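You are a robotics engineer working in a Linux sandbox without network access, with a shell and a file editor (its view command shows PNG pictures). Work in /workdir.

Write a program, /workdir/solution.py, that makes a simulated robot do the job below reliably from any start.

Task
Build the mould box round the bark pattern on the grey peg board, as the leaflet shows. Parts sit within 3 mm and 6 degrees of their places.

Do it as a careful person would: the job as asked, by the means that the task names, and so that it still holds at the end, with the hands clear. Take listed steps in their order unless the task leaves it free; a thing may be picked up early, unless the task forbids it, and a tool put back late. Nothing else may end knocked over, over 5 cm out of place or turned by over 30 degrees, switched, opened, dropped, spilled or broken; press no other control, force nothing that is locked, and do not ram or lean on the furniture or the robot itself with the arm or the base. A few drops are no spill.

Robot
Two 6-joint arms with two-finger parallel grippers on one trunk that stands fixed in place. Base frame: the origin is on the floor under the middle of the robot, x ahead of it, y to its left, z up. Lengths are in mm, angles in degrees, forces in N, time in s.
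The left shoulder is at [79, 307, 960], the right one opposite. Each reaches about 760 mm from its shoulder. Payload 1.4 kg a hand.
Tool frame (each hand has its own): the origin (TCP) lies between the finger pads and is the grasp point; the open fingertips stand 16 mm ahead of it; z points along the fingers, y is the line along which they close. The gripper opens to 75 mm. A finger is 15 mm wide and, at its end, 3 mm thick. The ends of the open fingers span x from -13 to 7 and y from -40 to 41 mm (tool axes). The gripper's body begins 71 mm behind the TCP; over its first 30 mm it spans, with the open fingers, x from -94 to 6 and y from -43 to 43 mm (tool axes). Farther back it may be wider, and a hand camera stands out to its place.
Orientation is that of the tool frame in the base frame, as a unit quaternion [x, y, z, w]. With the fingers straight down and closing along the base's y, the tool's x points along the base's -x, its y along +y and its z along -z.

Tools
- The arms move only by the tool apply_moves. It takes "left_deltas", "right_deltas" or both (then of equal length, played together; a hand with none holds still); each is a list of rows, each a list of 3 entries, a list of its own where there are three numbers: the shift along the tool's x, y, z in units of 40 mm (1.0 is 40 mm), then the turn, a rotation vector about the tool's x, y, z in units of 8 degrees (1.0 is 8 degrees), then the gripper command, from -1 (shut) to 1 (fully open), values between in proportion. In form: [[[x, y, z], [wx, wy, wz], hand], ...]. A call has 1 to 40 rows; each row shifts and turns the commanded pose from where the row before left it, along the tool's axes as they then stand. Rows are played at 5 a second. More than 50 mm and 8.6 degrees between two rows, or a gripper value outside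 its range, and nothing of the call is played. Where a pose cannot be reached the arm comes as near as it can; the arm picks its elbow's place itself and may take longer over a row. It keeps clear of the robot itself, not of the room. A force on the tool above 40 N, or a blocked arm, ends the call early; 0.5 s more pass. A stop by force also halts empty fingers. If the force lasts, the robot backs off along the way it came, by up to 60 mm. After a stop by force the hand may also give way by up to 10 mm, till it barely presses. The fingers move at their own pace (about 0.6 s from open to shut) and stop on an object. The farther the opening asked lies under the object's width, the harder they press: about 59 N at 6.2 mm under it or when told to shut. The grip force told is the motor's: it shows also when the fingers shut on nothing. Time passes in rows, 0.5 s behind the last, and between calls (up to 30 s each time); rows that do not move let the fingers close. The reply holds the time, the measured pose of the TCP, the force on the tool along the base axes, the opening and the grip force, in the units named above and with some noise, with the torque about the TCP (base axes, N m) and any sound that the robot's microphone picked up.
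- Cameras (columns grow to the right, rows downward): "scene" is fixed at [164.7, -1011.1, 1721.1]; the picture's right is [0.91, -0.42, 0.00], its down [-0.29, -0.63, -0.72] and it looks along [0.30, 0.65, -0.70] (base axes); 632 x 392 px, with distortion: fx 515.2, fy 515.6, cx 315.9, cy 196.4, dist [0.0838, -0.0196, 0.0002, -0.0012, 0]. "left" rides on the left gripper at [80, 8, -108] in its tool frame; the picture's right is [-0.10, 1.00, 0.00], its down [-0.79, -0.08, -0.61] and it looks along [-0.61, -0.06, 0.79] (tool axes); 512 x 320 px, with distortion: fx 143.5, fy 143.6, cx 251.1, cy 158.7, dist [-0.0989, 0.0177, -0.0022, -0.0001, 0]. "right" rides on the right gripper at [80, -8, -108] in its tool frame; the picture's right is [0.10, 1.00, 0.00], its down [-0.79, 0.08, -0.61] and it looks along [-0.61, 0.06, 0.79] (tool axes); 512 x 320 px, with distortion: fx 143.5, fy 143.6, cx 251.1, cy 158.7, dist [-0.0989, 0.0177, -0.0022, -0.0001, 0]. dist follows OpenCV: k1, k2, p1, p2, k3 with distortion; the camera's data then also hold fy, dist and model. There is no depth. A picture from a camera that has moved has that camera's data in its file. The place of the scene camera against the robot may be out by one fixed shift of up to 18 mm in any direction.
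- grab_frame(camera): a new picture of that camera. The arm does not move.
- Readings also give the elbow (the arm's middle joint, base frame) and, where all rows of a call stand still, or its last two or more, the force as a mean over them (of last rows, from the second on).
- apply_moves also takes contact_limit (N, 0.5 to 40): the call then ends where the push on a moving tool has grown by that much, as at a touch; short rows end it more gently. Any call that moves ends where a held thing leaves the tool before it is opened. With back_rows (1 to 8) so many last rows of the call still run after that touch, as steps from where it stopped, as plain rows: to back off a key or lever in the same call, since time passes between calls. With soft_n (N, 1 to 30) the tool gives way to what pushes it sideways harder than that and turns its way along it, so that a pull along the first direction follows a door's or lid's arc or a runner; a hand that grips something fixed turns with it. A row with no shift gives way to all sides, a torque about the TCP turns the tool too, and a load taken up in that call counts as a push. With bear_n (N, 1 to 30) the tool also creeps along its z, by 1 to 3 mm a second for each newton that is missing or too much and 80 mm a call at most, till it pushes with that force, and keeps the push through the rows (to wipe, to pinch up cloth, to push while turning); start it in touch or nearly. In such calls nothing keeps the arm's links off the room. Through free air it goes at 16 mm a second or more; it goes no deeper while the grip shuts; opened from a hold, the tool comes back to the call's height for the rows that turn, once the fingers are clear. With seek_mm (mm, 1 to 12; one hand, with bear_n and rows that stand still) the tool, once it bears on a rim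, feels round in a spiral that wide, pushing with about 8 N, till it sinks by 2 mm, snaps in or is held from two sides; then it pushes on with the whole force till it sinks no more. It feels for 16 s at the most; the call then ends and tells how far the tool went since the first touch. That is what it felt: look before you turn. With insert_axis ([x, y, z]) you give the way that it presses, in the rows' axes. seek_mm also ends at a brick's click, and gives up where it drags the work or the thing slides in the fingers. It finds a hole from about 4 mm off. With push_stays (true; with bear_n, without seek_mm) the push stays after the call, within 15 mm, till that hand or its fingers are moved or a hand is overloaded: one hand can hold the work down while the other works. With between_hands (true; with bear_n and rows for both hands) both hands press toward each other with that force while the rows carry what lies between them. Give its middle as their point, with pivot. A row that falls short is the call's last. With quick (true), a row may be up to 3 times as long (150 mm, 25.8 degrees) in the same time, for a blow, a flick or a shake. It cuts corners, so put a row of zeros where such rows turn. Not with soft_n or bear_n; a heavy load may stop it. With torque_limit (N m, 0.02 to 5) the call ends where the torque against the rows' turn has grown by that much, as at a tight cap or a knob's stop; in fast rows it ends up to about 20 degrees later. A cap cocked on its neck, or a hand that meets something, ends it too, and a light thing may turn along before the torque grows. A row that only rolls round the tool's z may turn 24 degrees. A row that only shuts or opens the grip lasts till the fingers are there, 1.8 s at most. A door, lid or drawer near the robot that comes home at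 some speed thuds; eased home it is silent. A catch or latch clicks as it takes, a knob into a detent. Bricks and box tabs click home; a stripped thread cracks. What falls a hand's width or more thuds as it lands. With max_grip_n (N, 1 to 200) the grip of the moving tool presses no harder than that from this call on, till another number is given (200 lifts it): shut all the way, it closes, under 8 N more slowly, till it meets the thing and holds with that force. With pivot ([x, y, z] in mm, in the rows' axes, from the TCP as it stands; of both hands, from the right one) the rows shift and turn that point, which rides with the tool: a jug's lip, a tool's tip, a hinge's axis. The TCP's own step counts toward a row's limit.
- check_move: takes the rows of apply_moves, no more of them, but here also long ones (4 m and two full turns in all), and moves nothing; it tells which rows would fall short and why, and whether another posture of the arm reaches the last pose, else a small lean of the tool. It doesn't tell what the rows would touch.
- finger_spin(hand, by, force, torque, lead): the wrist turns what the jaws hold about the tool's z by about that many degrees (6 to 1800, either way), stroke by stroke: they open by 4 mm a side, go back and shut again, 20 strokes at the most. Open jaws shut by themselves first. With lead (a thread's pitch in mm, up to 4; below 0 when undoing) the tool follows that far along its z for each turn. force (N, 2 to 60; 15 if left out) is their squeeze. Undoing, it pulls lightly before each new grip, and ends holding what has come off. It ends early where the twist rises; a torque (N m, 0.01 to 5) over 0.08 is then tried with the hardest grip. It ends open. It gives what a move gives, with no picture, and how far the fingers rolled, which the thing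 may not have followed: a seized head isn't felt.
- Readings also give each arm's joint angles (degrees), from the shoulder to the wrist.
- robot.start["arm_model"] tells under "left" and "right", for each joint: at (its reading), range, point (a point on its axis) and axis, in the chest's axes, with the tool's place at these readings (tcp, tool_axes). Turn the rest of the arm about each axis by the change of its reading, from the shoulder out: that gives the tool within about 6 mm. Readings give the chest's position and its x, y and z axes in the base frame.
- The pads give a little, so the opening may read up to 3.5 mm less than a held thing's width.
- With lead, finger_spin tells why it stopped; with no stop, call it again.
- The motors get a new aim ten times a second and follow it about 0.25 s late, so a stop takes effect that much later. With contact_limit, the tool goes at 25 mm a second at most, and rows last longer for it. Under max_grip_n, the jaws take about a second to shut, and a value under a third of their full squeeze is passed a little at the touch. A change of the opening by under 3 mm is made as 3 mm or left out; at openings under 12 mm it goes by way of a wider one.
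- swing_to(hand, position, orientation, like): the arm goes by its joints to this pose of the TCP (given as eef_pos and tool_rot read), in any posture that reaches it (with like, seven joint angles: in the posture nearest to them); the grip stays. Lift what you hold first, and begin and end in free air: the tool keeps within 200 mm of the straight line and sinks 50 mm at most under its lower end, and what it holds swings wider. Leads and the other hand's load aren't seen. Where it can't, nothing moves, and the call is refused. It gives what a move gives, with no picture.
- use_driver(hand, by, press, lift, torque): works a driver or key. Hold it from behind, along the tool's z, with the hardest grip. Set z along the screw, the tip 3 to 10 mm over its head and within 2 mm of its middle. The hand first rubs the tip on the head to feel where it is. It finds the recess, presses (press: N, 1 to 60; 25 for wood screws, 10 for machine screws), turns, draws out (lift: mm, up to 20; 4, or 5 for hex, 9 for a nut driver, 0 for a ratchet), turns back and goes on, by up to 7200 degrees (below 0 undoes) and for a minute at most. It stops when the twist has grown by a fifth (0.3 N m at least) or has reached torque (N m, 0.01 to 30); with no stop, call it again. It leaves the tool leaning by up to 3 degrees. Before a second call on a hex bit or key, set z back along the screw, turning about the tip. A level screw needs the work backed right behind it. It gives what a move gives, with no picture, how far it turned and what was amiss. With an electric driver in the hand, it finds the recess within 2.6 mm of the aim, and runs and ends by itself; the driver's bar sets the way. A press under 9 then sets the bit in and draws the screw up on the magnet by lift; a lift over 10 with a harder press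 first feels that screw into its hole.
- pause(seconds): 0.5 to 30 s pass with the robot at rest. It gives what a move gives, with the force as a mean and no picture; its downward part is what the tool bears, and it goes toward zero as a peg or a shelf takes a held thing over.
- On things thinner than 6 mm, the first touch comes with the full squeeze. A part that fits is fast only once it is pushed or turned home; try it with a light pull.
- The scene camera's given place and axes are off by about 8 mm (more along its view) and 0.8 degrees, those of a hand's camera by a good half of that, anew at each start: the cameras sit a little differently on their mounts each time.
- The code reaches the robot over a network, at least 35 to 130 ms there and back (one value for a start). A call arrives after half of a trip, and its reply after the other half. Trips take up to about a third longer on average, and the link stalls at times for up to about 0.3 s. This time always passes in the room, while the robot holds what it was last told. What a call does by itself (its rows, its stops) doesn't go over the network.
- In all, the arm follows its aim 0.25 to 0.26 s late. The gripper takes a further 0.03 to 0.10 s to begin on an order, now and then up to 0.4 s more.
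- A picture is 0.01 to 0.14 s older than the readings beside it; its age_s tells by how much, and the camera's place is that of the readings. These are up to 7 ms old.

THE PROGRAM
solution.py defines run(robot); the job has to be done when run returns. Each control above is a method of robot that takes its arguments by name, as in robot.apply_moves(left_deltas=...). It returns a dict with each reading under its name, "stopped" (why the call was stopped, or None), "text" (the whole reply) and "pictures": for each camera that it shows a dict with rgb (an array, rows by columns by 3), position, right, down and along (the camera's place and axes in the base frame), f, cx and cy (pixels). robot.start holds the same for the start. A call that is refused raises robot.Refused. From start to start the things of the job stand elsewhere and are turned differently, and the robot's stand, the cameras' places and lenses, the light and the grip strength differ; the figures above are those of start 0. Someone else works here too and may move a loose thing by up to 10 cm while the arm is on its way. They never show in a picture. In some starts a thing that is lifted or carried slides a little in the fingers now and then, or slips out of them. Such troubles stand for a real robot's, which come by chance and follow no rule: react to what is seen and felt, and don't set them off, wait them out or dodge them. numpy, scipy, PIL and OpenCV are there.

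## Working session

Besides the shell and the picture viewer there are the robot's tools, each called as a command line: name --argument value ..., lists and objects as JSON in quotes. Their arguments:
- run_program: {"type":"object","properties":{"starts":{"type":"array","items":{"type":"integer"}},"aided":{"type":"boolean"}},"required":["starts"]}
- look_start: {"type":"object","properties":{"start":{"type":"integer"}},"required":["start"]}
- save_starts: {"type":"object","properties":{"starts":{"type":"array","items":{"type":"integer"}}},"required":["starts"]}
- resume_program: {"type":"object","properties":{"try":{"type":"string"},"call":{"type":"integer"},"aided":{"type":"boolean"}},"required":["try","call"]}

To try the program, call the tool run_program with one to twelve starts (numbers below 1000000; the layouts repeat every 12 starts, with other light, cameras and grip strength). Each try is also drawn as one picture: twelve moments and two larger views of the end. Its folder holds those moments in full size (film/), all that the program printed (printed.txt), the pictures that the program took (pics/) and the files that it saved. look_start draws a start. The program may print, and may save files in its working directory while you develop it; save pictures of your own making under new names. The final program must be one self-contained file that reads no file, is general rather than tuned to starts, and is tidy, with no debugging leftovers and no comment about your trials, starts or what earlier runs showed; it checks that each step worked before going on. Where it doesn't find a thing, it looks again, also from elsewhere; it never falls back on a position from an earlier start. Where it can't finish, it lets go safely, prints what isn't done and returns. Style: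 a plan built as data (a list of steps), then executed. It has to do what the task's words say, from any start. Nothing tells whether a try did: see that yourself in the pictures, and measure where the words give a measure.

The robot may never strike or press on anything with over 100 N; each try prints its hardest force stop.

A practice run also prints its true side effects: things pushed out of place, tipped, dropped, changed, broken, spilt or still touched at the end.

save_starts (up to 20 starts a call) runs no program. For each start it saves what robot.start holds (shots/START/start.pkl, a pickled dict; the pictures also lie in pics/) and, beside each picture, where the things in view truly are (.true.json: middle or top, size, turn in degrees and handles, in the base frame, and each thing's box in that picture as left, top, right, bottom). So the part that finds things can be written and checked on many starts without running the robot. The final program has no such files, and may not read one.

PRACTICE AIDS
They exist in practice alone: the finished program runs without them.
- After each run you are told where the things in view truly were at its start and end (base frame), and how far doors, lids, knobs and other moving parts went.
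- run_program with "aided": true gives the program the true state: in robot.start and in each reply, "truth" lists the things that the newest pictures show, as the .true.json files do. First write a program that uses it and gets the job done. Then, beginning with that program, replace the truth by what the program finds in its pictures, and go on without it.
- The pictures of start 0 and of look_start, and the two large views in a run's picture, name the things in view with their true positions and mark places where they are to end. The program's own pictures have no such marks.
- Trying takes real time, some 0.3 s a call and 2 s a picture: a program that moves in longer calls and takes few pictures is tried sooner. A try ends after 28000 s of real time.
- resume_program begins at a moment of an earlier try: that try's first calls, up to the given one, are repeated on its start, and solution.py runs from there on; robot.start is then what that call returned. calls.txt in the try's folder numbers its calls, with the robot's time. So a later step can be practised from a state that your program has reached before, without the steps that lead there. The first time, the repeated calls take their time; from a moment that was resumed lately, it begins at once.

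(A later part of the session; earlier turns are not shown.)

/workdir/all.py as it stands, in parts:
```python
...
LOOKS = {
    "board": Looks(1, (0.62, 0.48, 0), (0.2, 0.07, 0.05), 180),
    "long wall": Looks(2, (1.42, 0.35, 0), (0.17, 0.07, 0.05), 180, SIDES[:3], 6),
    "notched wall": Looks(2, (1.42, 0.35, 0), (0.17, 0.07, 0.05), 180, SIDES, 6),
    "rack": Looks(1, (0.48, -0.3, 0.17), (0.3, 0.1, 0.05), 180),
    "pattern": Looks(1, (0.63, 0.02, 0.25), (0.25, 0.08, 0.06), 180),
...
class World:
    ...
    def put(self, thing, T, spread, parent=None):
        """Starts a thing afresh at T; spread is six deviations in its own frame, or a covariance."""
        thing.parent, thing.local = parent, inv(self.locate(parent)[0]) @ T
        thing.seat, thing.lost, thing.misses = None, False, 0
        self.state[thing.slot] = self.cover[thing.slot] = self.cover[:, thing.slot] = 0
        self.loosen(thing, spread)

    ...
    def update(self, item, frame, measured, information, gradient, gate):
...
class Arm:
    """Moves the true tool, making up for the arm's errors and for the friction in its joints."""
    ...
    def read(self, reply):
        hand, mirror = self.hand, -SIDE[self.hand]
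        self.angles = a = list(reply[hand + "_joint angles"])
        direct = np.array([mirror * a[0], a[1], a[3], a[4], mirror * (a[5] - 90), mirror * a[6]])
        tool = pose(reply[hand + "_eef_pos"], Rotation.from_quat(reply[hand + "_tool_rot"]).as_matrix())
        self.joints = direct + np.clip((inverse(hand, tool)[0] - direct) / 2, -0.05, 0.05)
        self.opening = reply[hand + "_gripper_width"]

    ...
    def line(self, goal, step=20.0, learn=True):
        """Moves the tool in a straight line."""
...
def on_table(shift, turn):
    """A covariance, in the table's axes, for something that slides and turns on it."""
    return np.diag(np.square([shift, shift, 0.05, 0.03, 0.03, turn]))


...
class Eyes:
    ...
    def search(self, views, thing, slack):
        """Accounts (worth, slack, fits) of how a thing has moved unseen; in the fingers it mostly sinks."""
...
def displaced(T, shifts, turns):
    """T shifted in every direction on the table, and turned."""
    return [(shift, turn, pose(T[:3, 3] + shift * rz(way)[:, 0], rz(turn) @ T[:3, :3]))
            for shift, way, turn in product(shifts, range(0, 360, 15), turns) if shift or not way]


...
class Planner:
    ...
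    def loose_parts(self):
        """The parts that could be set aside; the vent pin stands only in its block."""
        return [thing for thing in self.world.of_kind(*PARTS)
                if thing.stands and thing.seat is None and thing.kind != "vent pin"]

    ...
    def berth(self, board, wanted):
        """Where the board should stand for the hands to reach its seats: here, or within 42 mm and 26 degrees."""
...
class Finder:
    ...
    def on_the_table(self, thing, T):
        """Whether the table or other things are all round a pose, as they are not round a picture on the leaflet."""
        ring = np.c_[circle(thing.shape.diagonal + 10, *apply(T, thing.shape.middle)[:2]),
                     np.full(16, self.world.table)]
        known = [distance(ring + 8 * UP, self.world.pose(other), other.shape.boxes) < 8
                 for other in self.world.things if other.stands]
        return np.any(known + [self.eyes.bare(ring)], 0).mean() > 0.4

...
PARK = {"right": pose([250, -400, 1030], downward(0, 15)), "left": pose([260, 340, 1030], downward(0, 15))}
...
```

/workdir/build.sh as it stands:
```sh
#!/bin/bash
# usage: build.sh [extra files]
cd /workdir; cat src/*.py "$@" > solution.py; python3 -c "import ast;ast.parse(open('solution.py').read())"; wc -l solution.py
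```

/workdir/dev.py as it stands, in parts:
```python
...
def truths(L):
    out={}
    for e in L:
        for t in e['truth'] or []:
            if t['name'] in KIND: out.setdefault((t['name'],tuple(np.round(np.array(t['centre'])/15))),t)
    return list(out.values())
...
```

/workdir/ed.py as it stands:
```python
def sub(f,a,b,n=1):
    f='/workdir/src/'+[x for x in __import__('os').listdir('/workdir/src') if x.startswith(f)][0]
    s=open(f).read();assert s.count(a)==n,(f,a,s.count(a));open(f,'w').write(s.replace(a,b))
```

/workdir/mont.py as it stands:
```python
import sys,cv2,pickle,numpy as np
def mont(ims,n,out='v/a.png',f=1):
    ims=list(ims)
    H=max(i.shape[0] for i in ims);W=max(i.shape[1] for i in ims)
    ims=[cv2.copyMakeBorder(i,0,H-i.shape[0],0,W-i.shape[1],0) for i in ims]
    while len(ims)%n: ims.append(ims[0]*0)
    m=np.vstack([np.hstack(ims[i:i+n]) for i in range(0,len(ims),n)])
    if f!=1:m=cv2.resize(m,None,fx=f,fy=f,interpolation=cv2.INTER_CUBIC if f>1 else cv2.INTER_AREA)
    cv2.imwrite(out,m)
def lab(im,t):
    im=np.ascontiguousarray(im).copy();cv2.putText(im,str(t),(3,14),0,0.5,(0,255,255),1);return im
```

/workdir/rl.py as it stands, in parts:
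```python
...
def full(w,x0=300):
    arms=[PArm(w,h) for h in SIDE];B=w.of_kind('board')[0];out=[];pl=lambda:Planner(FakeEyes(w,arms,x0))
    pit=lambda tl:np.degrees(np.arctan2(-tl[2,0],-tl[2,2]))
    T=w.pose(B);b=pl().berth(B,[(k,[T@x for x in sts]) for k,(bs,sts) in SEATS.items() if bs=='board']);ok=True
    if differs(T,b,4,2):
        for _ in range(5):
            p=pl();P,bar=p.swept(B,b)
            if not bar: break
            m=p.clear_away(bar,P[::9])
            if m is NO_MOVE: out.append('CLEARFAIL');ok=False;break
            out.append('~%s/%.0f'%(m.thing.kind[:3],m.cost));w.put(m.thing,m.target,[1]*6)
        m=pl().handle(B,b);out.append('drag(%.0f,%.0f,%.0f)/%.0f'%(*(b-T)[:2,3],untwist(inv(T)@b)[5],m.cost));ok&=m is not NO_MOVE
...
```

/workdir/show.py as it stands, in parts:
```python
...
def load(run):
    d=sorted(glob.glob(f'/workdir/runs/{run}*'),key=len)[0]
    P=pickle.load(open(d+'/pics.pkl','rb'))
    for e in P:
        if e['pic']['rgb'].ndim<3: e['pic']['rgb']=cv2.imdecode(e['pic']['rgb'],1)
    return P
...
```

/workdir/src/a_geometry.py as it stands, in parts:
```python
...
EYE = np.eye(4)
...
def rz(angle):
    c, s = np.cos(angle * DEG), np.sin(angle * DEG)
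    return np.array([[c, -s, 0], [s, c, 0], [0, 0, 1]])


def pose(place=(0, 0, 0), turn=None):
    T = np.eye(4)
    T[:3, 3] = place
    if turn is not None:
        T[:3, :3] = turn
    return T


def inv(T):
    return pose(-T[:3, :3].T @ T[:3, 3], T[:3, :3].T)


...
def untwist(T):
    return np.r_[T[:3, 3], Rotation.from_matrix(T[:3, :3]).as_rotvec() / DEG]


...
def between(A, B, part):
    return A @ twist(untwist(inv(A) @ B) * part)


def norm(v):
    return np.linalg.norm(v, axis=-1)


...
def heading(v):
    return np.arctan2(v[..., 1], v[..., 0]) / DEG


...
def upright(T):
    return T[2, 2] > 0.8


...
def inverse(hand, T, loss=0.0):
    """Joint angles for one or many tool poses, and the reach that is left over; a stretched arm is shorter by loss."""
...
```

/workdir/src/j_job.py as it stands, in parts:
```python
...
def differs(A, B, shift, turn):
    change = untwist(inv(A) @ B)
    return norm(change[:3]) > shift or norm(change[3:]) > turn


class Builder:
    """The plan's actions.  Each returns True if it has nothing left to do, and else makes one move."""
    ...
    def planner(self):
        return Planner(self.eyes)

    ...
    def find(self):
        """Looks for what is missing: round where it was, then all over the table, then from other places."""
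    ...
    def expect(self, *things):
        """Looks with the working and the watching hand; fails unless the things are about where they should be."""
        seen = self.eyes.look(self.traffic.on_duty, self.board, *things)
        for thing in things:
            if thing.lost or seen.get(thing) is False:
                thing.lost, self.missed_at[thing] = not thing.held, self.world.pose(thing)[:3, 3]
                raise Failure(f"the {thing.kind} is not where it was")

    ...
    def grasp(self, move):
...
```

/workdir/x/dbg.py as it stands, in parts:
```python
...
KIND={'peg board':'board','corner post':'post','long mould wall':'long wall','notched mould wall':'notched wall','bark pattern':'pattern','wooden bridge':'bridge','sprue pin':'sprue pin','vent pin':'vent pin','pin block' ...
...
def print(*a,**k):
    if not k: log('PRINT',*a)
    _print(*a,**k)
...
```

```bash
cd /workdir && sed -n '56,66p;136,142p;165,206p' runs/027_start88/debug.txt | cut -c1-230; sed -n '280,286p' runs/027_start88/calls.txt | cut -c1-300
```

```text
[129 215s]   pic 29 l board0:0.76 *post12:0.33   
[129 215s]     board [630.2  36.7 736.6] yaw 5 tilt 0 tool [554.4  78.9 818.5] yaw -175 tilt 155 [([627.0, 35.0, 762.0], 5.0, 0)]
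[132 219s]   settled [ 0.7 -0.  -1.4] rot [-0.1 -0.4  0.1] 
[133 220s]   hold 9.8 [ 0.3 -0.4 -1.8  0.1  0.4 -0.1]
[134 222s]   pressed [ 9.6  1.1 -1.9] lag [-0.5 -1.1  0.1  3.2 -0.1 -2.4] F [9.5, -2.9, -2.5] open 9.8
[136 223s]   pic 30 l board0:0.76 *post12:0.31   
[136 223s]     board [625.7  37.4 736.9] yaw 8 tilt 0 tool [548.8  77.7 777.4] yaw -171 tilt 153 [([623.0, 35.0, 762.0], 7.0, 0)]
[137 225s]   pressed [ 5.9 -1.9 -2. ] lag [-0.3 -1.4  0.4  4.9  0.6 -2.2] F [13.9, -6.1, -7.4] open 9.8
[139 226s]   pic 31 l board0:0.77 *post12:0.27   
[139 226s]     board [618.4  36.7 737. ] yaw 12 tilt 0 tool [538.5  70.7 777.5] yaw -167 tilt 153 [([615.0, 35.0, 762.0], 12.0, 0)]
[140 228s]   pressed [ 2.2 -0.6 -2.6] lag [-0.2 -1.8  0.5  5.5  0.1 -1.9] F [5.9, -1.6, -1.9] open 9.8
[247 372s]   settled [-0.9 -0.2  0.5] rot [ 0.2 -0.1 -0.1] 
[248 374s]   hold 9.8 [-2.3 -0.1  1.1  0.1 -0.3  0.1]
[249 375s]   pressed [-9.8 -2.2  0.8] lag [-0.4  1.5 -0.9 -1.6 -0.3 -0.7] F [-12.4, -4.7, 3.3] open 9.8
[251 376s]   pic 58 r board0:0.78 *longW2:0.34 *sprue13:0.74   
[251 376s]     board [583.3  44.7 737.8] yaw 24 tilt 0 tool [535.1 -31.6 780.2] yaw -156 tilt 157 [([581.0, 43.0, 762.0], 24.0, 0)]
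[252 378s]   pressed [-9.5 -3.5  0.1] lag [-0.5  1.6 -0.4 -4.6 -0.4 -1.3] F [-15.8, -6.6, 4.5] open 9.8
[254 379s]   pic 59 r board0:0.80 *sprue13:0.76   
[276 398s]   pressed [-6.2 -2.8  0.4] lag [ -0.7   4.   -1.3 -19.9   1.9   1. ] F [-13.9, -6.7, 16.6] open 9.8
[278 399s]   pic 67 r board0:0.79   
[278 399s]     board [585.6  45.8 737.6] yaw 24 tilt 0 tool [538.5 -31.2 779.9] yaw -155 tilt 156 [([583.0, 44.0, 762.0], 25.0, 0)]
[279 400s]   pressed [-5.7 -3.   0.6] lag [ -0.7   4.3  -1.5 -21.3   2.1   1.1] F [-20.1, -8.8, 17.5] open 9.8
[281 401s]   pic 68 r board0:0.79   
[281 401s]     board [585.7  45.8 737.6] yaw 25 tilt 0 tool [538.6 -31.1 780. ] yaw -155 tilt 156 [([583.0, 44.0, 762.0], 25.0, 0)]
[282 403s]    !! stopped in row 2 (right hand): the force on the tool passed its limit at 40 N (the readings are from after the stop); the commanded pose is now the measured one []
[284 405s] PRINT Setback: the right arm stopped in row 2 (right hand): the force on the tool passed its limit at 40 N (the readings are from after the stop); the commanded pose is now the measured one.
[290 413s]   pic 69 r   
[294 419s]   pic 70 r   
[298 423s]   pic 71 r   
[302 430s]   pic 72 r *board0:0.29   
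[306 435s]   pic 73 r   
[310 440s]   pic 74 r   
[310 440s]    cands post [30. 30. 66.] 0.0 1.24 0.62 [ 643.8 -258.2  737.4] yaw 50 tilt 0 | 0.81 0.36 [ 822.5 -150.2  737.7] yaw -89 tilt 0
[310 440s]    cands post [30. 30. 66.] 0 1.24 0.63 [ 644.5 -259.1  737.2] yaw 49 tilt 1 | 0.81 0.41 [ 820.  -148.   804.9] yaw 91 tilt 176
[310 440s]    cands post [30. 30. 66.] 20 0.88 0.30 [535.1 -38.5 757. ] yaw 23 tilt 9 | 0.85 0.30 [507.6   9.5 753.8] yaw 24 tilt 10
[310 440s]    cands post [66. 30. 30.] 0 0.91 0.56 [ 816.  -130.8  757.3] yaw 4 tilt 90 | 1.09 0.38 [ 778.8 -148.7  764.7] yaw -149 tilt 96
[310 440s]    cands post [66. 30. 30.] 20 1.05 0.41 [ 837.5 -148.3  780.6] yaw 88 tilt 93 | 0.87 0.44 [785.1 -65.5 774.9] yaw -169 tilt 89
[310 440s] ADOPT post11 [ 643.8 -258.6  737.4] yaw 49 tilt 0
[310 440s]       truth {'centre': [640.0, -259.0, 773.0], 'yaw': 49.0, 'tilt': 0} est centre [ 643.7 -258.5  770.4]
[310 440s]    cands sprue pin [18.1 18.1 68. ] 0.0 1.55 0.76 [ 556.  -173.6  736.9] yaw -150 tilt 0 | 0.61 0.30 [656.9 -96.6 737.2] yaw -98 tilt 0
[310 440s] ADOPT sprue13 [ 556.1 -173.1  737.1] yaw -86 tilt 0
[310 440s]       truth {'centre': [553.0, -174.0, 774.0], 'yaw': -82.0, 'tilt': 0} est centre [ 556.2 -173.1  771.1]
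[310 440s] PICK pattern6 left [389.3 288.1 739.1] yaw 76 tilt 1 pitch 40>40 tcp [-10.3   0.   20.3] cost 5.2 -> [589.3  47.7 759.6] yaw 25 tilt 0 seat
[316 464s]   pic 75 l pattern6:0.82   
[319 466s]   pic 76 l *longW2:0.34 pattern6:0.77   
[321 469s]   settled [ 0.5  0.5 -0.2] rot [ 0.1  0.1 -0.3] 
[322 470s]   hold 51.1 [ 0.2  0.1 -1.1 -0.  -0.1  0.3]
[325 473s]   pic 77 l *longW2:0.27 *notchedW3:0.35 pattern6:0.58  inhand [ 0.1  0.2 -1.2 -0.1 -0.1  0.1] err [21.   1.8 -0.7] tilt 1/1
[330 484s]   watch (array([ 420.4, -144.1,  850.5]), '317')
[333 485s]   pic 78 l board0:0.59,0.54 pattern6:0.52,0.49  inhand [-0.5  0.2 -0.9  0.  -0.7  0.1] err [22.   0.1 -0.7] tilt 1/1
[337 490s]   pic 80 l board0:0.60,0.76/s18 pattern6:0.50,0.61/s3  inhand [-0.1  0.2 -1.5 -0.  -0.6  0.2] err [-0.  -0.5 -0.5] tilt 1/2
[338 497s] PRINT Setback: the left arm is held back.
[339 498s] ONWARD 12.388143073351262 [608.2  57.  759.2] yaw 25 tilt 0 True
[346 513s]   watch (array([ 455.4, -143.1,  850.1]), '320')
[349 514s]   pic 82 l board0:0.77,0.80 pattern6:0.58,0.52  inhand [-0.   0.2 -1.4  0.  -0.4  0.2] err [ 0.3 -0.8 -0.8] tilt 1/1
[353 519s]   pic 84 l board0:0.51,0.77 pattern6:0.51,0.61  inhand [-0.   0.2 -1.3 -0.  -0.5  0.3] err [ 0.5 -0.5 -1. ] tilt 1/1
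[354 523s]   settled [-1.   1.5 -2.5] rot [ 0.1  0.4 -0. ] STRAINED
[355 525s]   pressed [ 0.4 -0.4 10.4] lag [-0.2  2.3  1.4 -1.8 -0.1 -0.6] F [-14.5, 8.1, 6.3] open 51.0
[361 529s]   pic 86 l board0:0.63,0.75 pattern6:0.54,0.67   
[361 529s] BERTH [608.   57.  737.2] yaw 25 tilt 0 -> [586.7  51.3 737.2] yaw 38 tilt 0
280 401.7 s pause
281 401.7 s grab_frame
282 403.4 s apply_moves
283 404.2 s apply_moves
284 405.5 s apply_moves
285 406.2 s swing_to
286 407.6 s apply_moves
```

```bash
cd /workdir && python3 - <<'E'
import re,glob,numpy as np
for f in sorted(glob.glob('runs/02[3-7]_start*/debug.txt')):
    L=open(f).read().split('\n');on=False;out=[]
    for l in L:
        if 'BERTH' in l and l.split('BERTH')[1].split('->')[0].strip()!=l.split('->')[1].strip(): out.append('\n  '+l[l.index('BERTH'):])
        if 'PICK' in l:
            on='board' in l
            if on: out.append('\n   |')
        if on and 'pressed' in l:
            lag=np.array(re.search(r'lag \[(.*?)\]',l).group(1).split(),float);out.append('L%.0f'%abs(lag).max())
        if on and '  board [' in l and out and out[-1][0]=='L':
            m=re.search(r'board \[(.*?)\] yaw (\S+)',l);p=np.array(m.group(1).split(),float);out[-1]+='(%.0f,%.0f,%s)'%(p[0],p[1],m.group(2))
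    if out: print(f[5:16],' '.join(out))
E
```

```text
023_start38 
  BERTH [524.5  38.  738.4] yaw -4 tilt 0 -> [488.1  59.  738.4] yaw 9 tilt 0 
   | L3(522,42,-1) L4(516,47,3) L4(507,54,8) L2(503,58,10) L4(498,60,11) L4(493,61,12) L4(493,61,12) L5(493,61,12) L4(492,58,10) L2(492,58,10) L3(492,58,10) L3(492,58,10)(491,58,10)
023_start42 
  BERTH [576.3 -46.2 738.7] yaw -77 tilt 0 -> [534.3 -46.2 738.7] yaw -57 tilt 0 
   | L2(570,-43,-73) L2(562,-42,-68) L2(553,-42,-63) L2(544,-41,-58) L2(538,-41,-56) L2(537,-41,-55) L2(537,-41,-55) L3(537,-41,-55) L4(536,-42,-56) L4(535,-42,-56) L5(535,-42,-56) L5(535,-43,-56)(535,-43,-56)
023_start50 
  BERTH [525.5  38.2 738.8] yaw -3 tilt 0 -> [489.1  59.2 738.8] yaw 10 tilt 0 
   | L2(524,41,-2) L4(522,44,1) L4(517,49,6) L2(517,52,8) L5(516,54,9) L6(511,56,11) L7(507,58,12) L3(506,58,12) L4(507,58,12) L5(506,58,12) L6(506,57,12) L8(503,57,12)(502,57,12) 
   | L2(497,56,10) L5(495,57,10) L5(490,58,9)(490,58,9)
023_start54 
  BERTH [577.6 -46.9 737.3] yaw -77 tilt 0 -> [535.6 -46.9 737.3] yaw -57 tilt 0 
   | L2(573,-43,-73) L1(564,-41,-67) L2(555,-40,-63) L2(545,-39,-58) L2(540,-39,-56) L3(540,-39,-56) L4(538,-40,-55) L5(538,-40,-55) L6(538,-40,-55) L6(537,-40,-55) L7(537,-40,-55) L8(537,-40,-55)(537,-40,-55) 
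   | L1(537,-42,-56) L2(537,-42,-56) L4(536,-42,-56) L4(536,-42,-56) L5(536,-42,-56) L6(536,-43,-56) L6(535,-44,-56) L6(534,-45,-57) L4(530,-53,-57) L2(530,-53,-57) L4(530,-53,-57) L6(530,-53,-57)(530,-53,-57) 
   | L1(530,-53,-57) L3(530,-53,-57) L6(530,-53,-57) L8(530,-53,-57) L9(530,-53,-57) L12(530,-53,-57) L13(530,-53,-57) L15(530,-53,-57) L16(534,-48,-56) L16(534,-48,-56) L16(534,-48,-56) L16(536,-46,-56)(536,-46,-56)
024_start62 
  BERTH [524.9  38.2 739. ] yaw -4 tilt 0 -> [488.5  59.2 739. ] yaw 9 tilt 0 
   | L2(522,43,-1) L3(515,49,4) L2(510,55,7) L3(503,59,11) L3(497,61,12) L3(495,61,11) L3(492,60,11) L3(489,59,10)(488,59,10)
024_start64 
  BERTH [629.6  39.8 737.3] yaw 5 tilt 0 -> [589.   50.6 737.3] yaw 25 tilt 0 
   | L3(626,41,8) L4(621,40,12) L5(614,40,17) L6(607,42,20) L6(594,47,23) L6(589,49,25)(589,49,25)
024_start66 
  BERTH [577.1 -46.5 737.6] yaw -77 tilt 0 -> [535.1 -46.5 737.6] yaw -57 tilt 0 
   | L2(572,-44,-73) L1(561,-42,-68) L2(553,-41,-63) L2(544,-41,-59) L2(538,-40,-56) L2(538,-40,-56) L3(538,-40,-56) L4(538,-40,-56) L5(538,-40,-56) L6(538,-40,-56) L6(538,-40,-56) L7(538,-41,-56)(538,-40,-55) 
   | L1(538,-41,-56) L2(538,-41,-56) L4(538,-41,-56) L5(538,-41,-56) L6(537,-42,-56) L6(537,-42,-56) L7(536,-43,-57) L7(534,-45,-57) L4(535,-45,-57) L4(535,-45,-57) L4(535,-45,-57) L4(535,-45,-57)(535,-45,-57)
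026_start74 
  BERTH [525.2  38.6 737.8] yaw -3 tilt 0 -> [488.9  59.6 737.8] yaw 10 tilt 0 
   | L2(524,44,-0) L3(518,48,3) L4(510,54,8) L2(506,58,11) L2(500,60,12) L3(497,61,12) L4(496,61,12) L4(496,61,12) L5(496,61,12) L6(496,61,12) L7(496,60,12) L7(494,60,11)(494,60,11)
026_start76 
  BERTH [628.3  37.8 738.9] yaw 5 tilt 0 -> [587.7  48.7 738.9] yaw 25 tilt 0 
   | L3(625,38,7) L4(620,37,12) L6(614,39,16) L6(605,41,20) L7(595,45,23) L7(588,48,24)(588,48,24)
026_start78 
  BERTH [576.4 -47.  738. ] yaw -77 tilt 0 -> [534.4 -47.  738. ] yaw -57 tilt 0 
   | L2(570,-44,-73) L2(561,-43,-68) L2(554,-42,-63) L1(544,-42,-58) L2(540,-42,-56) L2(540,-42,-56) L2(540,-42,-56) L3(540,-42,-56) L4(540,-42,-56) L5(540,-42,-56) L6(540,-43,-56) L6(540,-43,-56)(540,-42,-55) 
   | L1(539,-44,-56) L2(538,-45,-57) L2(538,-45,-57) L2(538,-45,-57) L2(538,-45,-57) L3(538,-46,-57) L4(537,-46,-57) L4(537,-46,-57) L4(537,-46,-57) L1(537,-46,-57) L2(537,-46,-57) L1(537,-46,-57)(538,-46,-57)
027_start86 
  BERTH [524.4  37.  739.1] yaw -4 tilt 0 -> [488.   58.  739.1] yaw 9 tilt 0 
   | L2(522,41,-1) L3(516,47,3) L4(509,53,8) L2(505,58,10) L3(499,60,12) L4(495,60,12) L4(494,60,12) L4(493,60,11) L4(490,58,10) L2(490,58,10)(490,58,10)
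027_start88 
  BERTH [630.   36.6 736.9] yaw 5 tilt 0 -> [589.5  47.5 736.9] yaw 25 tilt 0 
   | L3(626,37,8) L5(618,37,12) L6(608,38,17) L6(596,41,21) L6(586,44,24) L4(585,45,23) L2(584,46,24) L2(584,46,24) L2(584,46,24) L3(584,46,24) L3(584,46,24) L4(584,46,24)(584,46,24) 
   | L2(583,45,24) L5(584,45,24) L8(584,45,24) L10(583,45,23) L12(585,45,24) L14(585,46,24) L15(586,46,25) L17(586,46,24) L18(586,46,24) L20(586,46,24) L21(586,46,25) 
  BERTH [608.   57.  737.2] yaw 25 tilt 0 -> [586.7  51.3 737.2] yaw 38 tilt 0 
   | L2(603,59,29) L2(593,58,34) L2(588,58,38) L2(585,56,39) L2(585,56,39) L3(585,56,39) L3(585,56,39) L4(585,56,39) L4(585,56,39) L6(585,56,39) L6(585,56,39) L7(585,56,39)(585,56,39)
027_start90 
  BERTH [576.3 -47.4 738.3] yaw -77 tilt 0 -> [534.3 -47.4 738.3] yaw -57 tilt 0 
   | L1(570,-44,-73) L1(560,-42,-68) L1(552,-41,-63) L2(542,-40,-58) L2(538,-40,-56) L2(538,-40,-56) L3(538,-40,-56) L4(538,-40,-56) L5(538,-40,-56) L6(538,-40,-56) L7(538,-40,-56) L8(538,-40,-56)(538,-40,-56) 
   | L1(538,-41,-56) L2(538,-41,-56) L4(538,-41,-56) L5(538,-41,-56) L6(538,-41,-56) L7(536,-43,-57) L8(536,-43,-57) L8(536,-44,-57) L9(536,-44,-57) L9(535,-44,-57) L9(535,-45,-57) L10(535,-46,-57)(535,-45,-57)
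```

```bash
cd /workdir && cat > e4.py <<'E'
from ed import sub
sub('h','''                if self.on_the_table(thing, candidate.pose):
''','''                if not fallen or self.on_the_table(thing, candidate.pose):
''')
sub('j','''            self.doubted.update(loose)
            for thing in loose:
                thing.lost = True
''','''            self.doubted.update(loose)
            for thing, other in product(loose, planner.loose_parts() + loose):
                other.lost |= norm((world.pose(thing) - world.pose(other))[:3, 3]) < 110
''')
sub('j','''        self.berth, self.drags = EYE, 0
''','''        self.home, self.berth, self.drags = EYE, EYE, 0
''')
sub('j','''        """Draws the board to a berth if the hands cannot reach its seats, and first clears the way for it."""
        now = self.world.pose(self.board)
        if not self.held and not self.drags and differs(self.berth, now, 12, 6):
''','''        """Draws the board to a berth near its home if the hands cannot reach its seats; first clears the way."""
        now = self.world.pose(self.board)
        if differs(self.home, now, 65, 40):
            self.home = now
        if not self.held and not self.drags and differs(self.berth, now, 12, 6):
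''')
sub('j','''self.planner().berth(self.board, wanted), 7
        if self.drags > 1 and differs(self.berth, now, 6, 3):''','''self.planner().berth(self.board, self.home, wanted), 7
        if self.drags > 1 and differs(self.berth, now, 11, 5):''')
sub('j','''        """Draws the board over the table by a peg, a short way at a time."""
        arm, board, world = move.arm, self.board, self.world
        self.grasp(move)
        try:
            for _ in range(12):
                now, before = world.pose(board), arm.tool
                if not differs(move.target, now, 2, 1):
                    break
                rest = untwist(inv(now) @ move.target)
                part = min(1, 14 / norm([*rest[:2], 1.5 * rest[5]]))
                arm.line(between(now, move.target, part) @ move.grasp, step=4, learn=False)
                T = arm.tool @ inv(before) @ now
                world.put(board, pose([*T[:2, 3], world.table], rz(heading(T[:3, 0]))), on_table(2.5, 2))
                self.expect(board)
        finally:
''','''        """Draws the board over the table by a peg, a short way at a time, for as long as it follows readily."""
        arm, board, world = move.arm, self.board, self.world
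        self.grasp(move)
        gaps = [np.inf] * 3
        try:
            while abs(arm.lag).max() < 9:
                now, before = world.pose(board), arm.tool
                gaps.append(norm(untwist(inv(now) @ move.target) * [1, 1, 0, 0, 0, 1.5]))
                if gaps[-1] < 4 or len(gaps) > 6 and gaps[-3] - gaps[-1] < 3:
                    break
                arm.line(between(now, move.target, min(1, 14 / gaps[-1])) @ move.grasp, step=4, learn=False)
                T = arm.tool @ inv(before) @ now
                world.put(board, pose([*T[:2, 3], world.table], rz(heading(T[:3, 0]))), on_table(2.5, 2))
                self.expect(board)
        except Failure:
            board.lost = True
            raise
        finally:
''')
sub('j',"        gaps = [np.inf] * 3\n","        gaps = []\n")
sub('j',"len(gaps) > 6 and","len(gaps) > 3 and")
sub('g','''    def berth(self, board, wanted):
        """Where the board should stand for the hands to reach its seats: here, or within 42 mm and 26 degrees."""''','''    def berth(self, board, home, wanted):
        """Where the board should stand for its seats to be in reach: here, or within 42 mm and 26 degrees of home."""''')
sub('g',"in displaced(now, (0, 22, 33, 42),","in displaced(home, (0, 22, 33, 42),")
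E
python3 e4.py && sed -i 's/after=lambda s,r,b,w:log(.BERTH/after=lambda s,r,b,h,w:log('"'"'BERTH/' x/dbg.py && sed -i 's/pl().berth(B,\[/pl().berth(B,T,[/' rl.py && grep -n "BERTH" x/dbg.py | cut -c1-100 && ./build.sh x/dbg.py && grep -n "ADOPT\|PRINT\|!!" runs/027_start93/debug.txt runs/027_start94/debug.txt runs/027_start84/debug.txt | cut -c1-180
```

```text
74:wrap(Planner,'berth',after=lambda s,r,b,h,w:log('BERTH',show(s.world.pose(b)),'->',show(r)))
2523 solution.py
runs/027_start93/debug.txt:15:[62 78s] ADOPT longW1 [588.5 171.6 746.6] yaw -39 tilt 0
runs/027_start93/debug.txt:16:[62 78s] ADOPT longW2 [527.7  93.8 746.9] yaw -39 tilt 1
runs/027_start93/debug.txt:17:[62 78s] ADOPT notchedW3 [496.5  54.6 748.3] yaw -38 tilt 1
runs/027_start93/debug.txt:18:[62 78s] ADOPT notchedW4 [558.3 132.7 747.2] yaw -39 tilt 0
runs/027_start93/debug.txt:19:[62 78s] ADOPT rack5 [543.5 113.1 739.6] yaw 52 tilt 0
runs/027_start93/debug.txt:20:[62 78s] ADOPT pattern6 [338.2  69.4 740.1] yaw 83 tilt 0
runs/027_start93/debug.txt:21:[62 78s] ADOPT pin block7 [ 424.3 -372.6  739.8] yaw -87 tilt 0
runs/027_start93/debug.txt:22:[62 78s] ADOPT bridge8 [ 288.2 -348.9  740.6] yaw 90 tilt 0
runs/027_start93/debug.txt:23:[62 78s] ADOPT post9 [ 300.5 -213.4  739.9] yaw -6 tilt 0
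runs/027_start93/debug.txt:24:[62 78s] ADOPT post10 [ 417.2 -558.2  739.9] yaw 20 tilt 0
runs/027_start93/debug.txt:25:[62 78s] ADOPT post11 [ 365.6 -498.8  740. ] yaw 140 tilt 0
runs/027_start93/debug.txt:26:[62 78s] ADOPT post12 [ 597.3 -337.5  739.9] yaw 169 tilt 0
runs/027_start93/debug.txt:27:[62 78s] ADOPT sprue13 [ 322.9 -152.   739.6] yaw 52 tilt 0
runs/027_start93/debug.txt:28:[62 78s] ADOPT vent14 [ 426.6 -402.4  744. ] yaw 19 tilt 0
runs/027_start93/debug.txt:224:[665 966s] PRINT The mould box is built.
runs/027_start94/debug.txt:15:[62 73s] ADOPT longW1 [516.1  46.  745.2] yaw -4 tilt 0
runs/027_start94/debug.txt:16:[62 73s] ADOPT longW2 [522.8 147.6 745.1] yaw -4 tilt 1
runs/027_start94/debug.txt:17:[62 73s] ADOPT notchedW3 [519.9  96.7 744.8] yaw -4 tilt 0
runs/027_start94/debug.txt:18:[62 73s] ADOPT notchedW4 [513.1  -3.5 744.4] yaw -4 tilt 0
runs/027_start94/debug.txt:19:[62 73s] ADOPT rack5 [518.6  71.3 737.9] yaw 86 tilt 0
runs/027_start94/debug.txt:20:[62 73s] ADOPT pattern6 [383.9  18.  738.3] yaw 39 tilt 0
runs/027_start94/debug.txt:21:[62 73s] ADOPT pin block7 [ 493.3 -424.9  738.1] yaw -70 tilt 0
runs/027_start94/debug.txt:22:[62 73s] ADOPT bridge8 [ 340.8 -440.4  738.3] yaw 85 tilt 0
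runs/027_start94/debug.txt:23:[62 73s] ADOPT post9 [ 264.1 -197.2  737.9] yaw 47 tilt 0
runs/027_start94/debug.txt:24:[62 73s] ADOPT post10 [ 551.5 -313.5  737.9] yaw 143 tilt 0
runs/027_start94/debug.txt:25:[62 73s] ADOPT post11 [ 408.  -494.1  737.9] yaw 54 tilt 0
runs/027_start94/debug.txt:26:[62 73s] ADOPT post12 [ 557.7 -187.8  737.8] yaw 57 tilt 0
runs/027_start94/debug.txt:27:[62 73s] ADOPT sprue13 [ 540.2 -136.   737.3] yaw -158 tilt 0
runs/027_start94/debug.txt:28:[62 73s] ADOPT vent14 [ 504.3 -454.4  741.1] yaw -170 tilt 1
runs/027_start94/debug.txt:33:[71 115s] PRINT Setback: the pattern is not where it was.
runs/027_start94/debug.txt:38:[86 137s] ADOPT pattern6 [353.4 100.8 739. ] yaw 41 tilt 0
runs/027_start94/debug.txt:46:[104 163s]    !! stopped in row 4 (right hand): the held thing left the tool; the commanded pose is now the measured one []
runs/027_start94/debug.txt:47:[104 163s] PRINT Setback: the right arm stopped in row 4 (right hand): the held thing left the tool; the commanded pose is now the measured one.
runs/027_start94/debug.txt:52:[121 187s] ADOPT pattern6 [344.8  99.1 738.7] yaw 48 tilt 0
runs/027_start94/debug.txt:245:[685 940s] PRINT The mould box is built.
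runs/027_start84/debug.txt:15:[62 76s] ADOPT longW1 [539.6  72.7 743.3] yaw -2 tilt 0
runs/027_start84/debug.txt:18:[62 76s] ADOPT notchedW3 [539.1 122.6 807.1] yaw -2 tilt 179
runs/027_start84/debug.txt:20:[62 76s] ADOPT notchedW4 [543.4 222.2 806.9] yaw -3 tilt 179
runs/027_start84/debug.txt:21:[62 76s] ADOPT rack5 [561.7 146.7 736.9] yaw 88 tilt 0
runs/027_start84/debug.txt:22:[62 76s] ADOPT pattern6 [412.5  50.9 737. ] yaw -57 tilt 0
runs/027_start84/debug.txt:23:[62 76s] ADOPT pin block7 [ 513.  -376.5  736.8] yaw 71 tilt 0
runs/027_start84/debug.txt:24:[62 76s] ADOPT bridge8 [ 398.9 -393.1  737.5] yaw 78 tilt 0
runs/027_start84/debug.txt:25:[62 76s] ADOPT post9 [ 415.6 -520.5  737. ] yaw -83 tilt 0
runs/027_start84/debug.txt:26:[62 76s] ADOPT post10 [ 660.7 -135.4  737.1] yaw -63 tilt 0
runs/027_start84/debug.txt:27:[62 76s] ADOPT post11 [ 689.8 -342.1  737.1] yaw -38 tilt 0
runs/027_start84/debug.txt:28:[62 76s] ADOPT post12 [ 770.5 -422.6  737.3] yaw 169 tilt 0
runs/027_start84/debug.txt:29:[62 76s] ADOPT sprue13 [ 701.7 -236.3  737.1] yaw 64 tilt 0
runs/027_start84/debug.txt:30:[62 76s] ADOPT vent14 [ 503.  -404.2  741.8] yaw 33 tilt 0
runs/027_start84/debug.txt:76:[191 305s]    !! stopped in row 8 (right hand): the held thing left the tool; the commanded pose is now the measured one []
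runs/027_start84/debug.txt:77:[191 305s] PRINT Setback: the right arm stopped in row 8 (right hand): the held thing left the tool; the commanded pose is now the measured one.
runs/027_start84/debug.txt:82:[206 323s] ADOPT longW2 [580.8 170.2 745.7] yaw -3 tilt 0
runs/027_start84/debug.txt:91:[206 323s] ADOPT post10 [644.1 -80.8 753.3] yaw -21 tilt 90
runs/027_start84/debug.txt:120:[274 437s] ADOPT longW1 [807.5 181.8 758.4] yaw -11 tilt 28
runs/027_start84/debug.txt:167:[387 629s] ADOPT post10 [ 627.  -118.6  754. ] yaw 168 tilt 90
runs/027_start84/debug.txt:184:[445 715s] ADOPT longW1 [540.4  73.7 744.7] yaw -2 tilt 1
runs/027_start84/debug.txt:222:[578 928s] PRINT Setback: no hand can take the notched wall as it seems to lie.
runs/027_start84/debug.txt:230:[607 974s] ADOPT longW1 [564.  222.2 746.7] yaw -2 tilt 0
runs/027_start84/debug.txt:239:[607 974s] ADOPT notchedW3 [558.3  71.2 746.2] yaw -3 tilt 1
runs/027_start84/debug.txt:241:[607 974s] ADOPT notchedW4 [539.9 123.3 808.3] yaw -2 tilt 179
runs/027_start84/debug.txt:258:[650 1039s] PRINT Stopping: no hand has a way to go on.
runs/027_start84/debug.txt:259:[655 1051s] PRINT Not done: slide the notched walls into the grooves; slide the long walls into the grooves; lay the bridge in the notches; put the s
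```

```bash
cd /workdir && for f in rep.py st3.py dev.py; do echo "--- $f"; head -c 2500 $f; done
```

```text
--- rep.py
from show import *
import sys
P=load(sys.argv[1]);N=int(sys.argv[2])
w=World();eyes=Eyes(w);arms={h:FakeArm(h) for h in SIDE}
for a in arms.values(): a.load=None
allt=truths([{'truth':e['truth']} for e in P[:N]])
oa=World.absorb
def ab(s,item,view,fit,**k):
    T0=s.relative(item,view)[0];r=oa(s,item,view,fit,**k)
    if isinstance(item,Thing) and s.surprise>14: print('    ',item.kind,'sup %.2f'%fit.support,'surprise %.0f'%s.surprise,'off',untwist(inv(T0)@fit.pose),'n',len(fit.points))
    return r
World.absorb=ab
for i,e in enumerate(P[:N]):
    a=arms[e['h']];a.joints,a.lag,a.opening=e['joints'],e['lag'],e['opening'];a.photograph=lambda:View(e['pic'],a)
    for t in e['truth'] or []:
        k=KIND.get(t['name']);T=pose([*t['centre'][:2],t['foot_top_z'][0]-740+w.table],rz(t['yaw']))
        if k and not any(norm(w.pose(o)[:2,3]-T[:2,3])<30 for o in w.of_kind(k)) and len(w.of_kind(k))<{'post':4,'long wall':2,'notched wall':2}.get(k,1): w.add(k,T,[1.5,1.5,.2,.1,.1,1])
    print(i,e['h']);r=eyes.look(a)
for t in allt: print(t['name'],t['centre'],t['foot_top_z'],t['yaw'],t['tilt'])
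for t in w.things: print(t.kind,w.pose(t)[:3,3],untwist(t.local)[3:])
for h in SIDE:
    print(h);print(w.state[w.arm_slot[h]].reshape(6,6));print('mount',w.state[w.mount_slot[h]])
for e in P[:N]: print(e['h'],e['joints'],e['lag'],gravity_torques(*joint_frames(e['h'],e['joints'])),e['pic']['age_s'])
--- st3.py
src=open('st2.py').read().split("out=[]")[0];exec(src)
for run in sys.argv[1:]:
    P=load(run);wood={};w=World();n0=len(w.state)
    for kind,l in LOOKS.items():
        for _ in range(l.count): w.add(kind)
    w.cover[w.table_slot,w.table_slot]=1e-4;rej=0;tot=0
    for i,e in enumerate(P):
        if 'world' not in e: continue
        v=view_of(e,wood);sp=inverse(e['h'],forward(e['h'],e['joints']))[1]
        if i<14 or sp>45 and i%3 or e['load']: continue
        w.begin(v)
        for k,Wt,f in joint(e,v,np.diag(np.square([3,3,2,.7,.7,1]))):
            w.put(w.things[k],Wt,[.4,.4,.3,.1,.1,.4]);w.things[k].local=pose([0,0,-740])@Wt;ok=w.absorb(w.things[k],v,f)
            if sp<15: tot+=1;rej+=not ok
    print(run,'rejected',rej,tot,{h[0]:(w.state[w.base_slot[h]][:3],round(w.loss(h),1),w.offsets(h)) for h in SIDE});np.save('state_%s.npy'%run,w.state[:n0])
--- dev.py
import sys,glob,pickle,time,json
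exec(compile(''.join(open(f).read() for f in sorted(glob.glob('/workdir/src/*.py'))),'/workdir/all.py','exec'));open('/workdir/all.py','w').write(''.join(open(f).read() for f in sorted(glob.glob('/workdir/src/*.py'))))
from mont import mont,lab
np.set_printoptions(precision=2,suppress=True,linewidth=170)
KIND={'peg board':'board','corner post':'post','long mould wall':'long wall','notched mould wall':'notched wall','bark pattern':'pattern','wooden bridge':'bridge','sprue pin':'sprue pin','vent pin':'vent pin','pin block':'pin block','wall rack':'rack'}
def canon(h,j):
    m=-SIDE[h];return np.array([m*j[0],j[1],j[3],j[4],m*(j[5]-90),m*j[6]])
class FakeArm:
    def __init__(s,h):s.hand=h
    def set(s,r,cmd=None):
        h=s.hand;s.joints=0.5*canon(h,r[h+'_joint angles'])+0.5*inverse(h,pose(r[h+'_eef_pos'],Rotation.from_quat(r[h+'_tool_rot']).as_matrix()))[0]
        s.lag=np.zeros(6) if cmd is None else inverse(h,pose(*cmd))[0]-s.joints;s.opening=r[h+'_gripper_width'];return s
def truth_pose(t): return pose([t['centre'][0],t['centre'][1],t['foot_top_z'][0]],rz(t['yaw']))
def crop(view,fits,size=450,pad=14,gam=0.8):
    uv=np.concatenate([f.points.uv for f in fits]);c=(uv.min(0)+uv.max(0))/2;w=(uv.max(0)-uv.min(0)).max()+pad;k=size/w
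    M=np.array([[k,0,size/2-k*c[0]],[0,k,size/2-k*c[1]]]);im=cv2.warpAffine(view.rgb[...,::-1],M,(size,size),flags=cv2.INTER_CUBIC)
    im=np.ascontiguousarray((255*np.clip(im/max(np.percentile(im,99.5),1),0,1)**gam).astype(np.uint8))
    for f in fits:
        for u,w in zip(f.points.uv,f.weights): cv2.circle(im,tuple(int(round(a)) for a in M@[*u,1]),1 if k>3 else 0,(0,255,0) if w>0.3 else (255,0,255),-1)
    return im
def truths(L):
    out={}
    for e in L:
        for t in e['truth'] or []:
            if t['name'] in KIND: out.setdefault((t['name'],tuple(np.round(np.array(t['centre'])/15))),t)
    return list(out.values())
def table_wood(w,v):
    g=np.stack(np.meshgrid(np.arange(380,700,8.),np.arange(-480,250,8.),[0.]),-1).reshape(-1,3)
    P=apply(w.relative(None,v)[0],g);uv,ok=v.shows(P)
    c=sample(v.rgb,uv[ok][None])[0];wt=1/norm(P[ok])**2
    k=(c[:,0]>1.08*c[:,1])&(c[:,1]>1.15*c[:,2])&(c[:,1]>0.72*c[:,0])
    c=c[k];l=c.sum(1);return np.median(c[l>np.percentile(l,40)],0)
def plot(series,w=520,h=200,lim=None,title=''):
    im=np.full((h,w,3),255,np.uint8);allv=np.concatenate([np.asarray(s,float) for s in series]);lo,hi=lim or (allv.min(),allv.max())
    Y=lambda v:int(h-8-(v-lo)/(h
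```

```bash
cd /workdir && head -c 2200 reloc.py; echo ------; head -c 900 show.py; ls runs/*/pics.pkl | wc -l; du -sh runs; df -h /workdir | tail -1
```

```text
from plan_test import *
for s in map(int,sys.argv[1:]):
    t0=time.time();w=tw(s);B=w.of_kind('board')[0];T=w.pose(B);arms=[PArm(w,h) for h in SIDE];p=Planner(w,arms,lambda P:P[:,0]>300)
    b=p.berth(B,[(k,[T@x for x in sts]) for k,(bs,sts) in SEATS.items() if bs=='board']);print(s,untwist(inv(T)@b),b[:2,3]-T[:2,3],'%.0fs'%(time.time()-t0))
    if norm(b-T).max()>1e-6:
        m=p.handle(B,b);print('   ',m.cost,m.arm.hand,(T@m.grasp)[:3,3]);w.put(B,b,[1]*6);print('   ',simulate(w),flush=True)
------
"""show.py RUN i[:kind[:n]] ... : pictures of a run with the logged fits"""
from dev import *
def load(run):
    d=sorted(glob.glob(f'/workdir/runs/{run}*'),key=len)[0]
    P=pickle.load(open(d+'/pics.pkl','rb'))
    for e in P:
        if e['pic']['rgb'].ndim<3: e['pic']['rgb']=cv2.imdecode(e['pic']['rgb'],1)
    return P
def mkview(e):
    a=FakeArm(e['h']);a.joints,a.lag,a.opening,a.load=e['joints'],e['lag'],e['opening'],None
    return View(e['pic'],a)
def zoom(e,c,w,size=480,dots=True,gam=.8,model=False):
    k=size/w;M=np.array([[k,0,size/2-k*c[0]],[0,k,size/2-k*c[1]]]);im=cv2.warpAffine(e['pic']['rgb'][...,::-1].astype(np.float32),M,(size,size),flags=cv2.INTER_CUBIC)
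    im=np.ascontiguousarray((255*np.clip(im/max(np.percentile(im,99.5),1),0,1)**gam).astype(np.uint8))
    if dots:
        for f in e.get('fits',[]):
            for u,ok in zip(f[4].astype(float),f[5]): cv2.circle(i79
4.6G	runs
/dev/vda        252G  6.2G   75G   8% /
```

```bash
cd /workdir && export OMP_NUM_THREADS=1 OPENBLAS_NUM_THREADS=1 && cat > sv.py <<'E'
"""replays the first survey of runs: sv.py RUN.."""
from show import *
class Done(Exception): pass
def replay(run):
    P=load(run)[:14];it=iter(P);cur={}
    class R:
        def pause(s,seconds): return None
        def grab_frame(s,camera): return {'pictures':{camera:cur['e']['pic']}}
    def ainit(s,robot,world,hand): s.world,s.hand,s.load,s.setbacks,s.joints,s.command,s.opening=world,hand,None,[],inverse(hand,PARK[hand])[0],inverse(hand,PARK[hand])[0],75.
    Arm.__init__=ainit;Arm.read=lambda s,r:None
    b=Builder(R())
    def travel(arm,goal):
        e=next(it,None)
        if e is None: raise Done
        cur['e']=e
        for a in b.arms: a.joints=a.command=inverse(a.hand,PARK[a.hand])[0]
        arm.joints,arm.command,arm.opening=e['joints'],e['joints']+e['lag'],e['opening']
    b.traffic.travel=travel;t0=time.time()
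    try: b.find()
    except Done: pass
    w=b.world;T=truths(P);out=[];worst=0
    for t in w.things:
        c=[x for x in T if KIND[x['name']]==t.kind]
        if t.lost: out.append('LOST '+t.kind);continue
        if not c: continue
        p=w.pose(t);x=min(c,key=lambda x:norm(np.array(x['centre'][:2])-p[:2,3]));d=norm(np.array(x['centre'][:2])-p[:2,3]);worst=max(worst,d)
        per=LOOKS[t.kind].turn;a=(heading(p[:3,0])-x['yaw']+per/2)%per-per/2
        if t.kind=='bridge': a=(a+90)%180-90
        if d>10 or abs(a)>5 and per>20 or not upright(p): out.append('%s d%.0f a%.0f up%d'%(t.kind,d,a,upright(p)))
    print(run,'worst %.0f'%worst,out,'%.0fs'%(time.time()-t0),flush=True)
for r in sys.argv[1:]: replay(r)
E
(python3 sv.py 027_start{84,85,86,87,88,89} & python3 sv.py 027_start{90,91,92,93,94,95}; wait)
```

```text
027_start84 worst 8 ['post d8 a90 up1'] 30s
027_start90 worst 3 [] 31s
027_start85 worst 4 [] 31s
027_start91 worst 4 ['LOST post'] 32s
027_start86 worst 4 [] 31s
027_start92 worst 4 [] 31s
027_start87 worst 3 [] 30s
027_start93 worst 3 [] 29s
027_start88 worst 4 ['LOST post'] 28s
027_start94 worst 5 [] 28s
027_start89 worst 5 [] 27s
027_start95 worst 7 [] 26s
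```

```bash
cd /workdir && export OMP_NUM_THREADS=1 OPENBLAS_NUM_THREADS=1 && ls -d runs/02[4-6]* | xargs -n1 basename | tr '\n' ' '; (python3 sv.py 024_start{60,61,62,63,64,65,66,67,68,69,70,71} & python3 sv.py 026_start{72,73,74,75,76,77,78,79,80,81,82,83}; wait) 2>&1 | tail -30
```

```text
024_start60 024_start61 024_start62 024_start63 024_start64 024_start65 024_start66 024_start67 024_start68 024_start69 024_start70 024_start71 025_start66 026_start72 026_start73 026_start74 026_start75 026_start76 026_start77 026_start78 026_start79 026_start80 026_start81 026_start82 026_start83 024_start61 worst 4 [] 27s
026_start74 worst 5 [] 26s
024_start62 worst 4 [] 27s
026_start75 worst 4 [] 27s
024_start63 worst 3 [] 27s
024_start64 worst 7 [] 26s
026_start76 worst 5 [] 26s
024_start65 worst 3 [] 26s
026_start77 worst 4 [] 27s
024_start66 worst 5 [] 25s
026_start78 worst 4 [] 25s
024_start67 worst 4 [] 26s
026_start79 worst 3 [] 26s
024_start68 worst 3 [] 26s
026_start80 worst 2 [] 27s
024_start69 worst 3 [] 25s
Traceback (most recent call last):
  File "/workdir/sv.py", line 31, in <module>
    for r in sys.argv[1:]: replay(r)
                           ~~~~~~^^^
  File "/workdir/sv.py", line 5, in replay
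    P=load(run)[:14];it=iter(P);cur={}
      ~~~~^^^^^
  File "/workdir/show.py", line 5, in load
    P=pickle.load(open(d+'/pics.pkl','rb'))
                  ~~~~^^^^^^^^^^^^^^^^^^^^
FileNotFoundError: [Errno 2] No such file or directory: '/workdir/runs/024_start70/pics.pkl'
026_start81 worst 4 [] 25s
026_start82 worst 4 [] 25s
026_start83 worst 9 [] 24s
```

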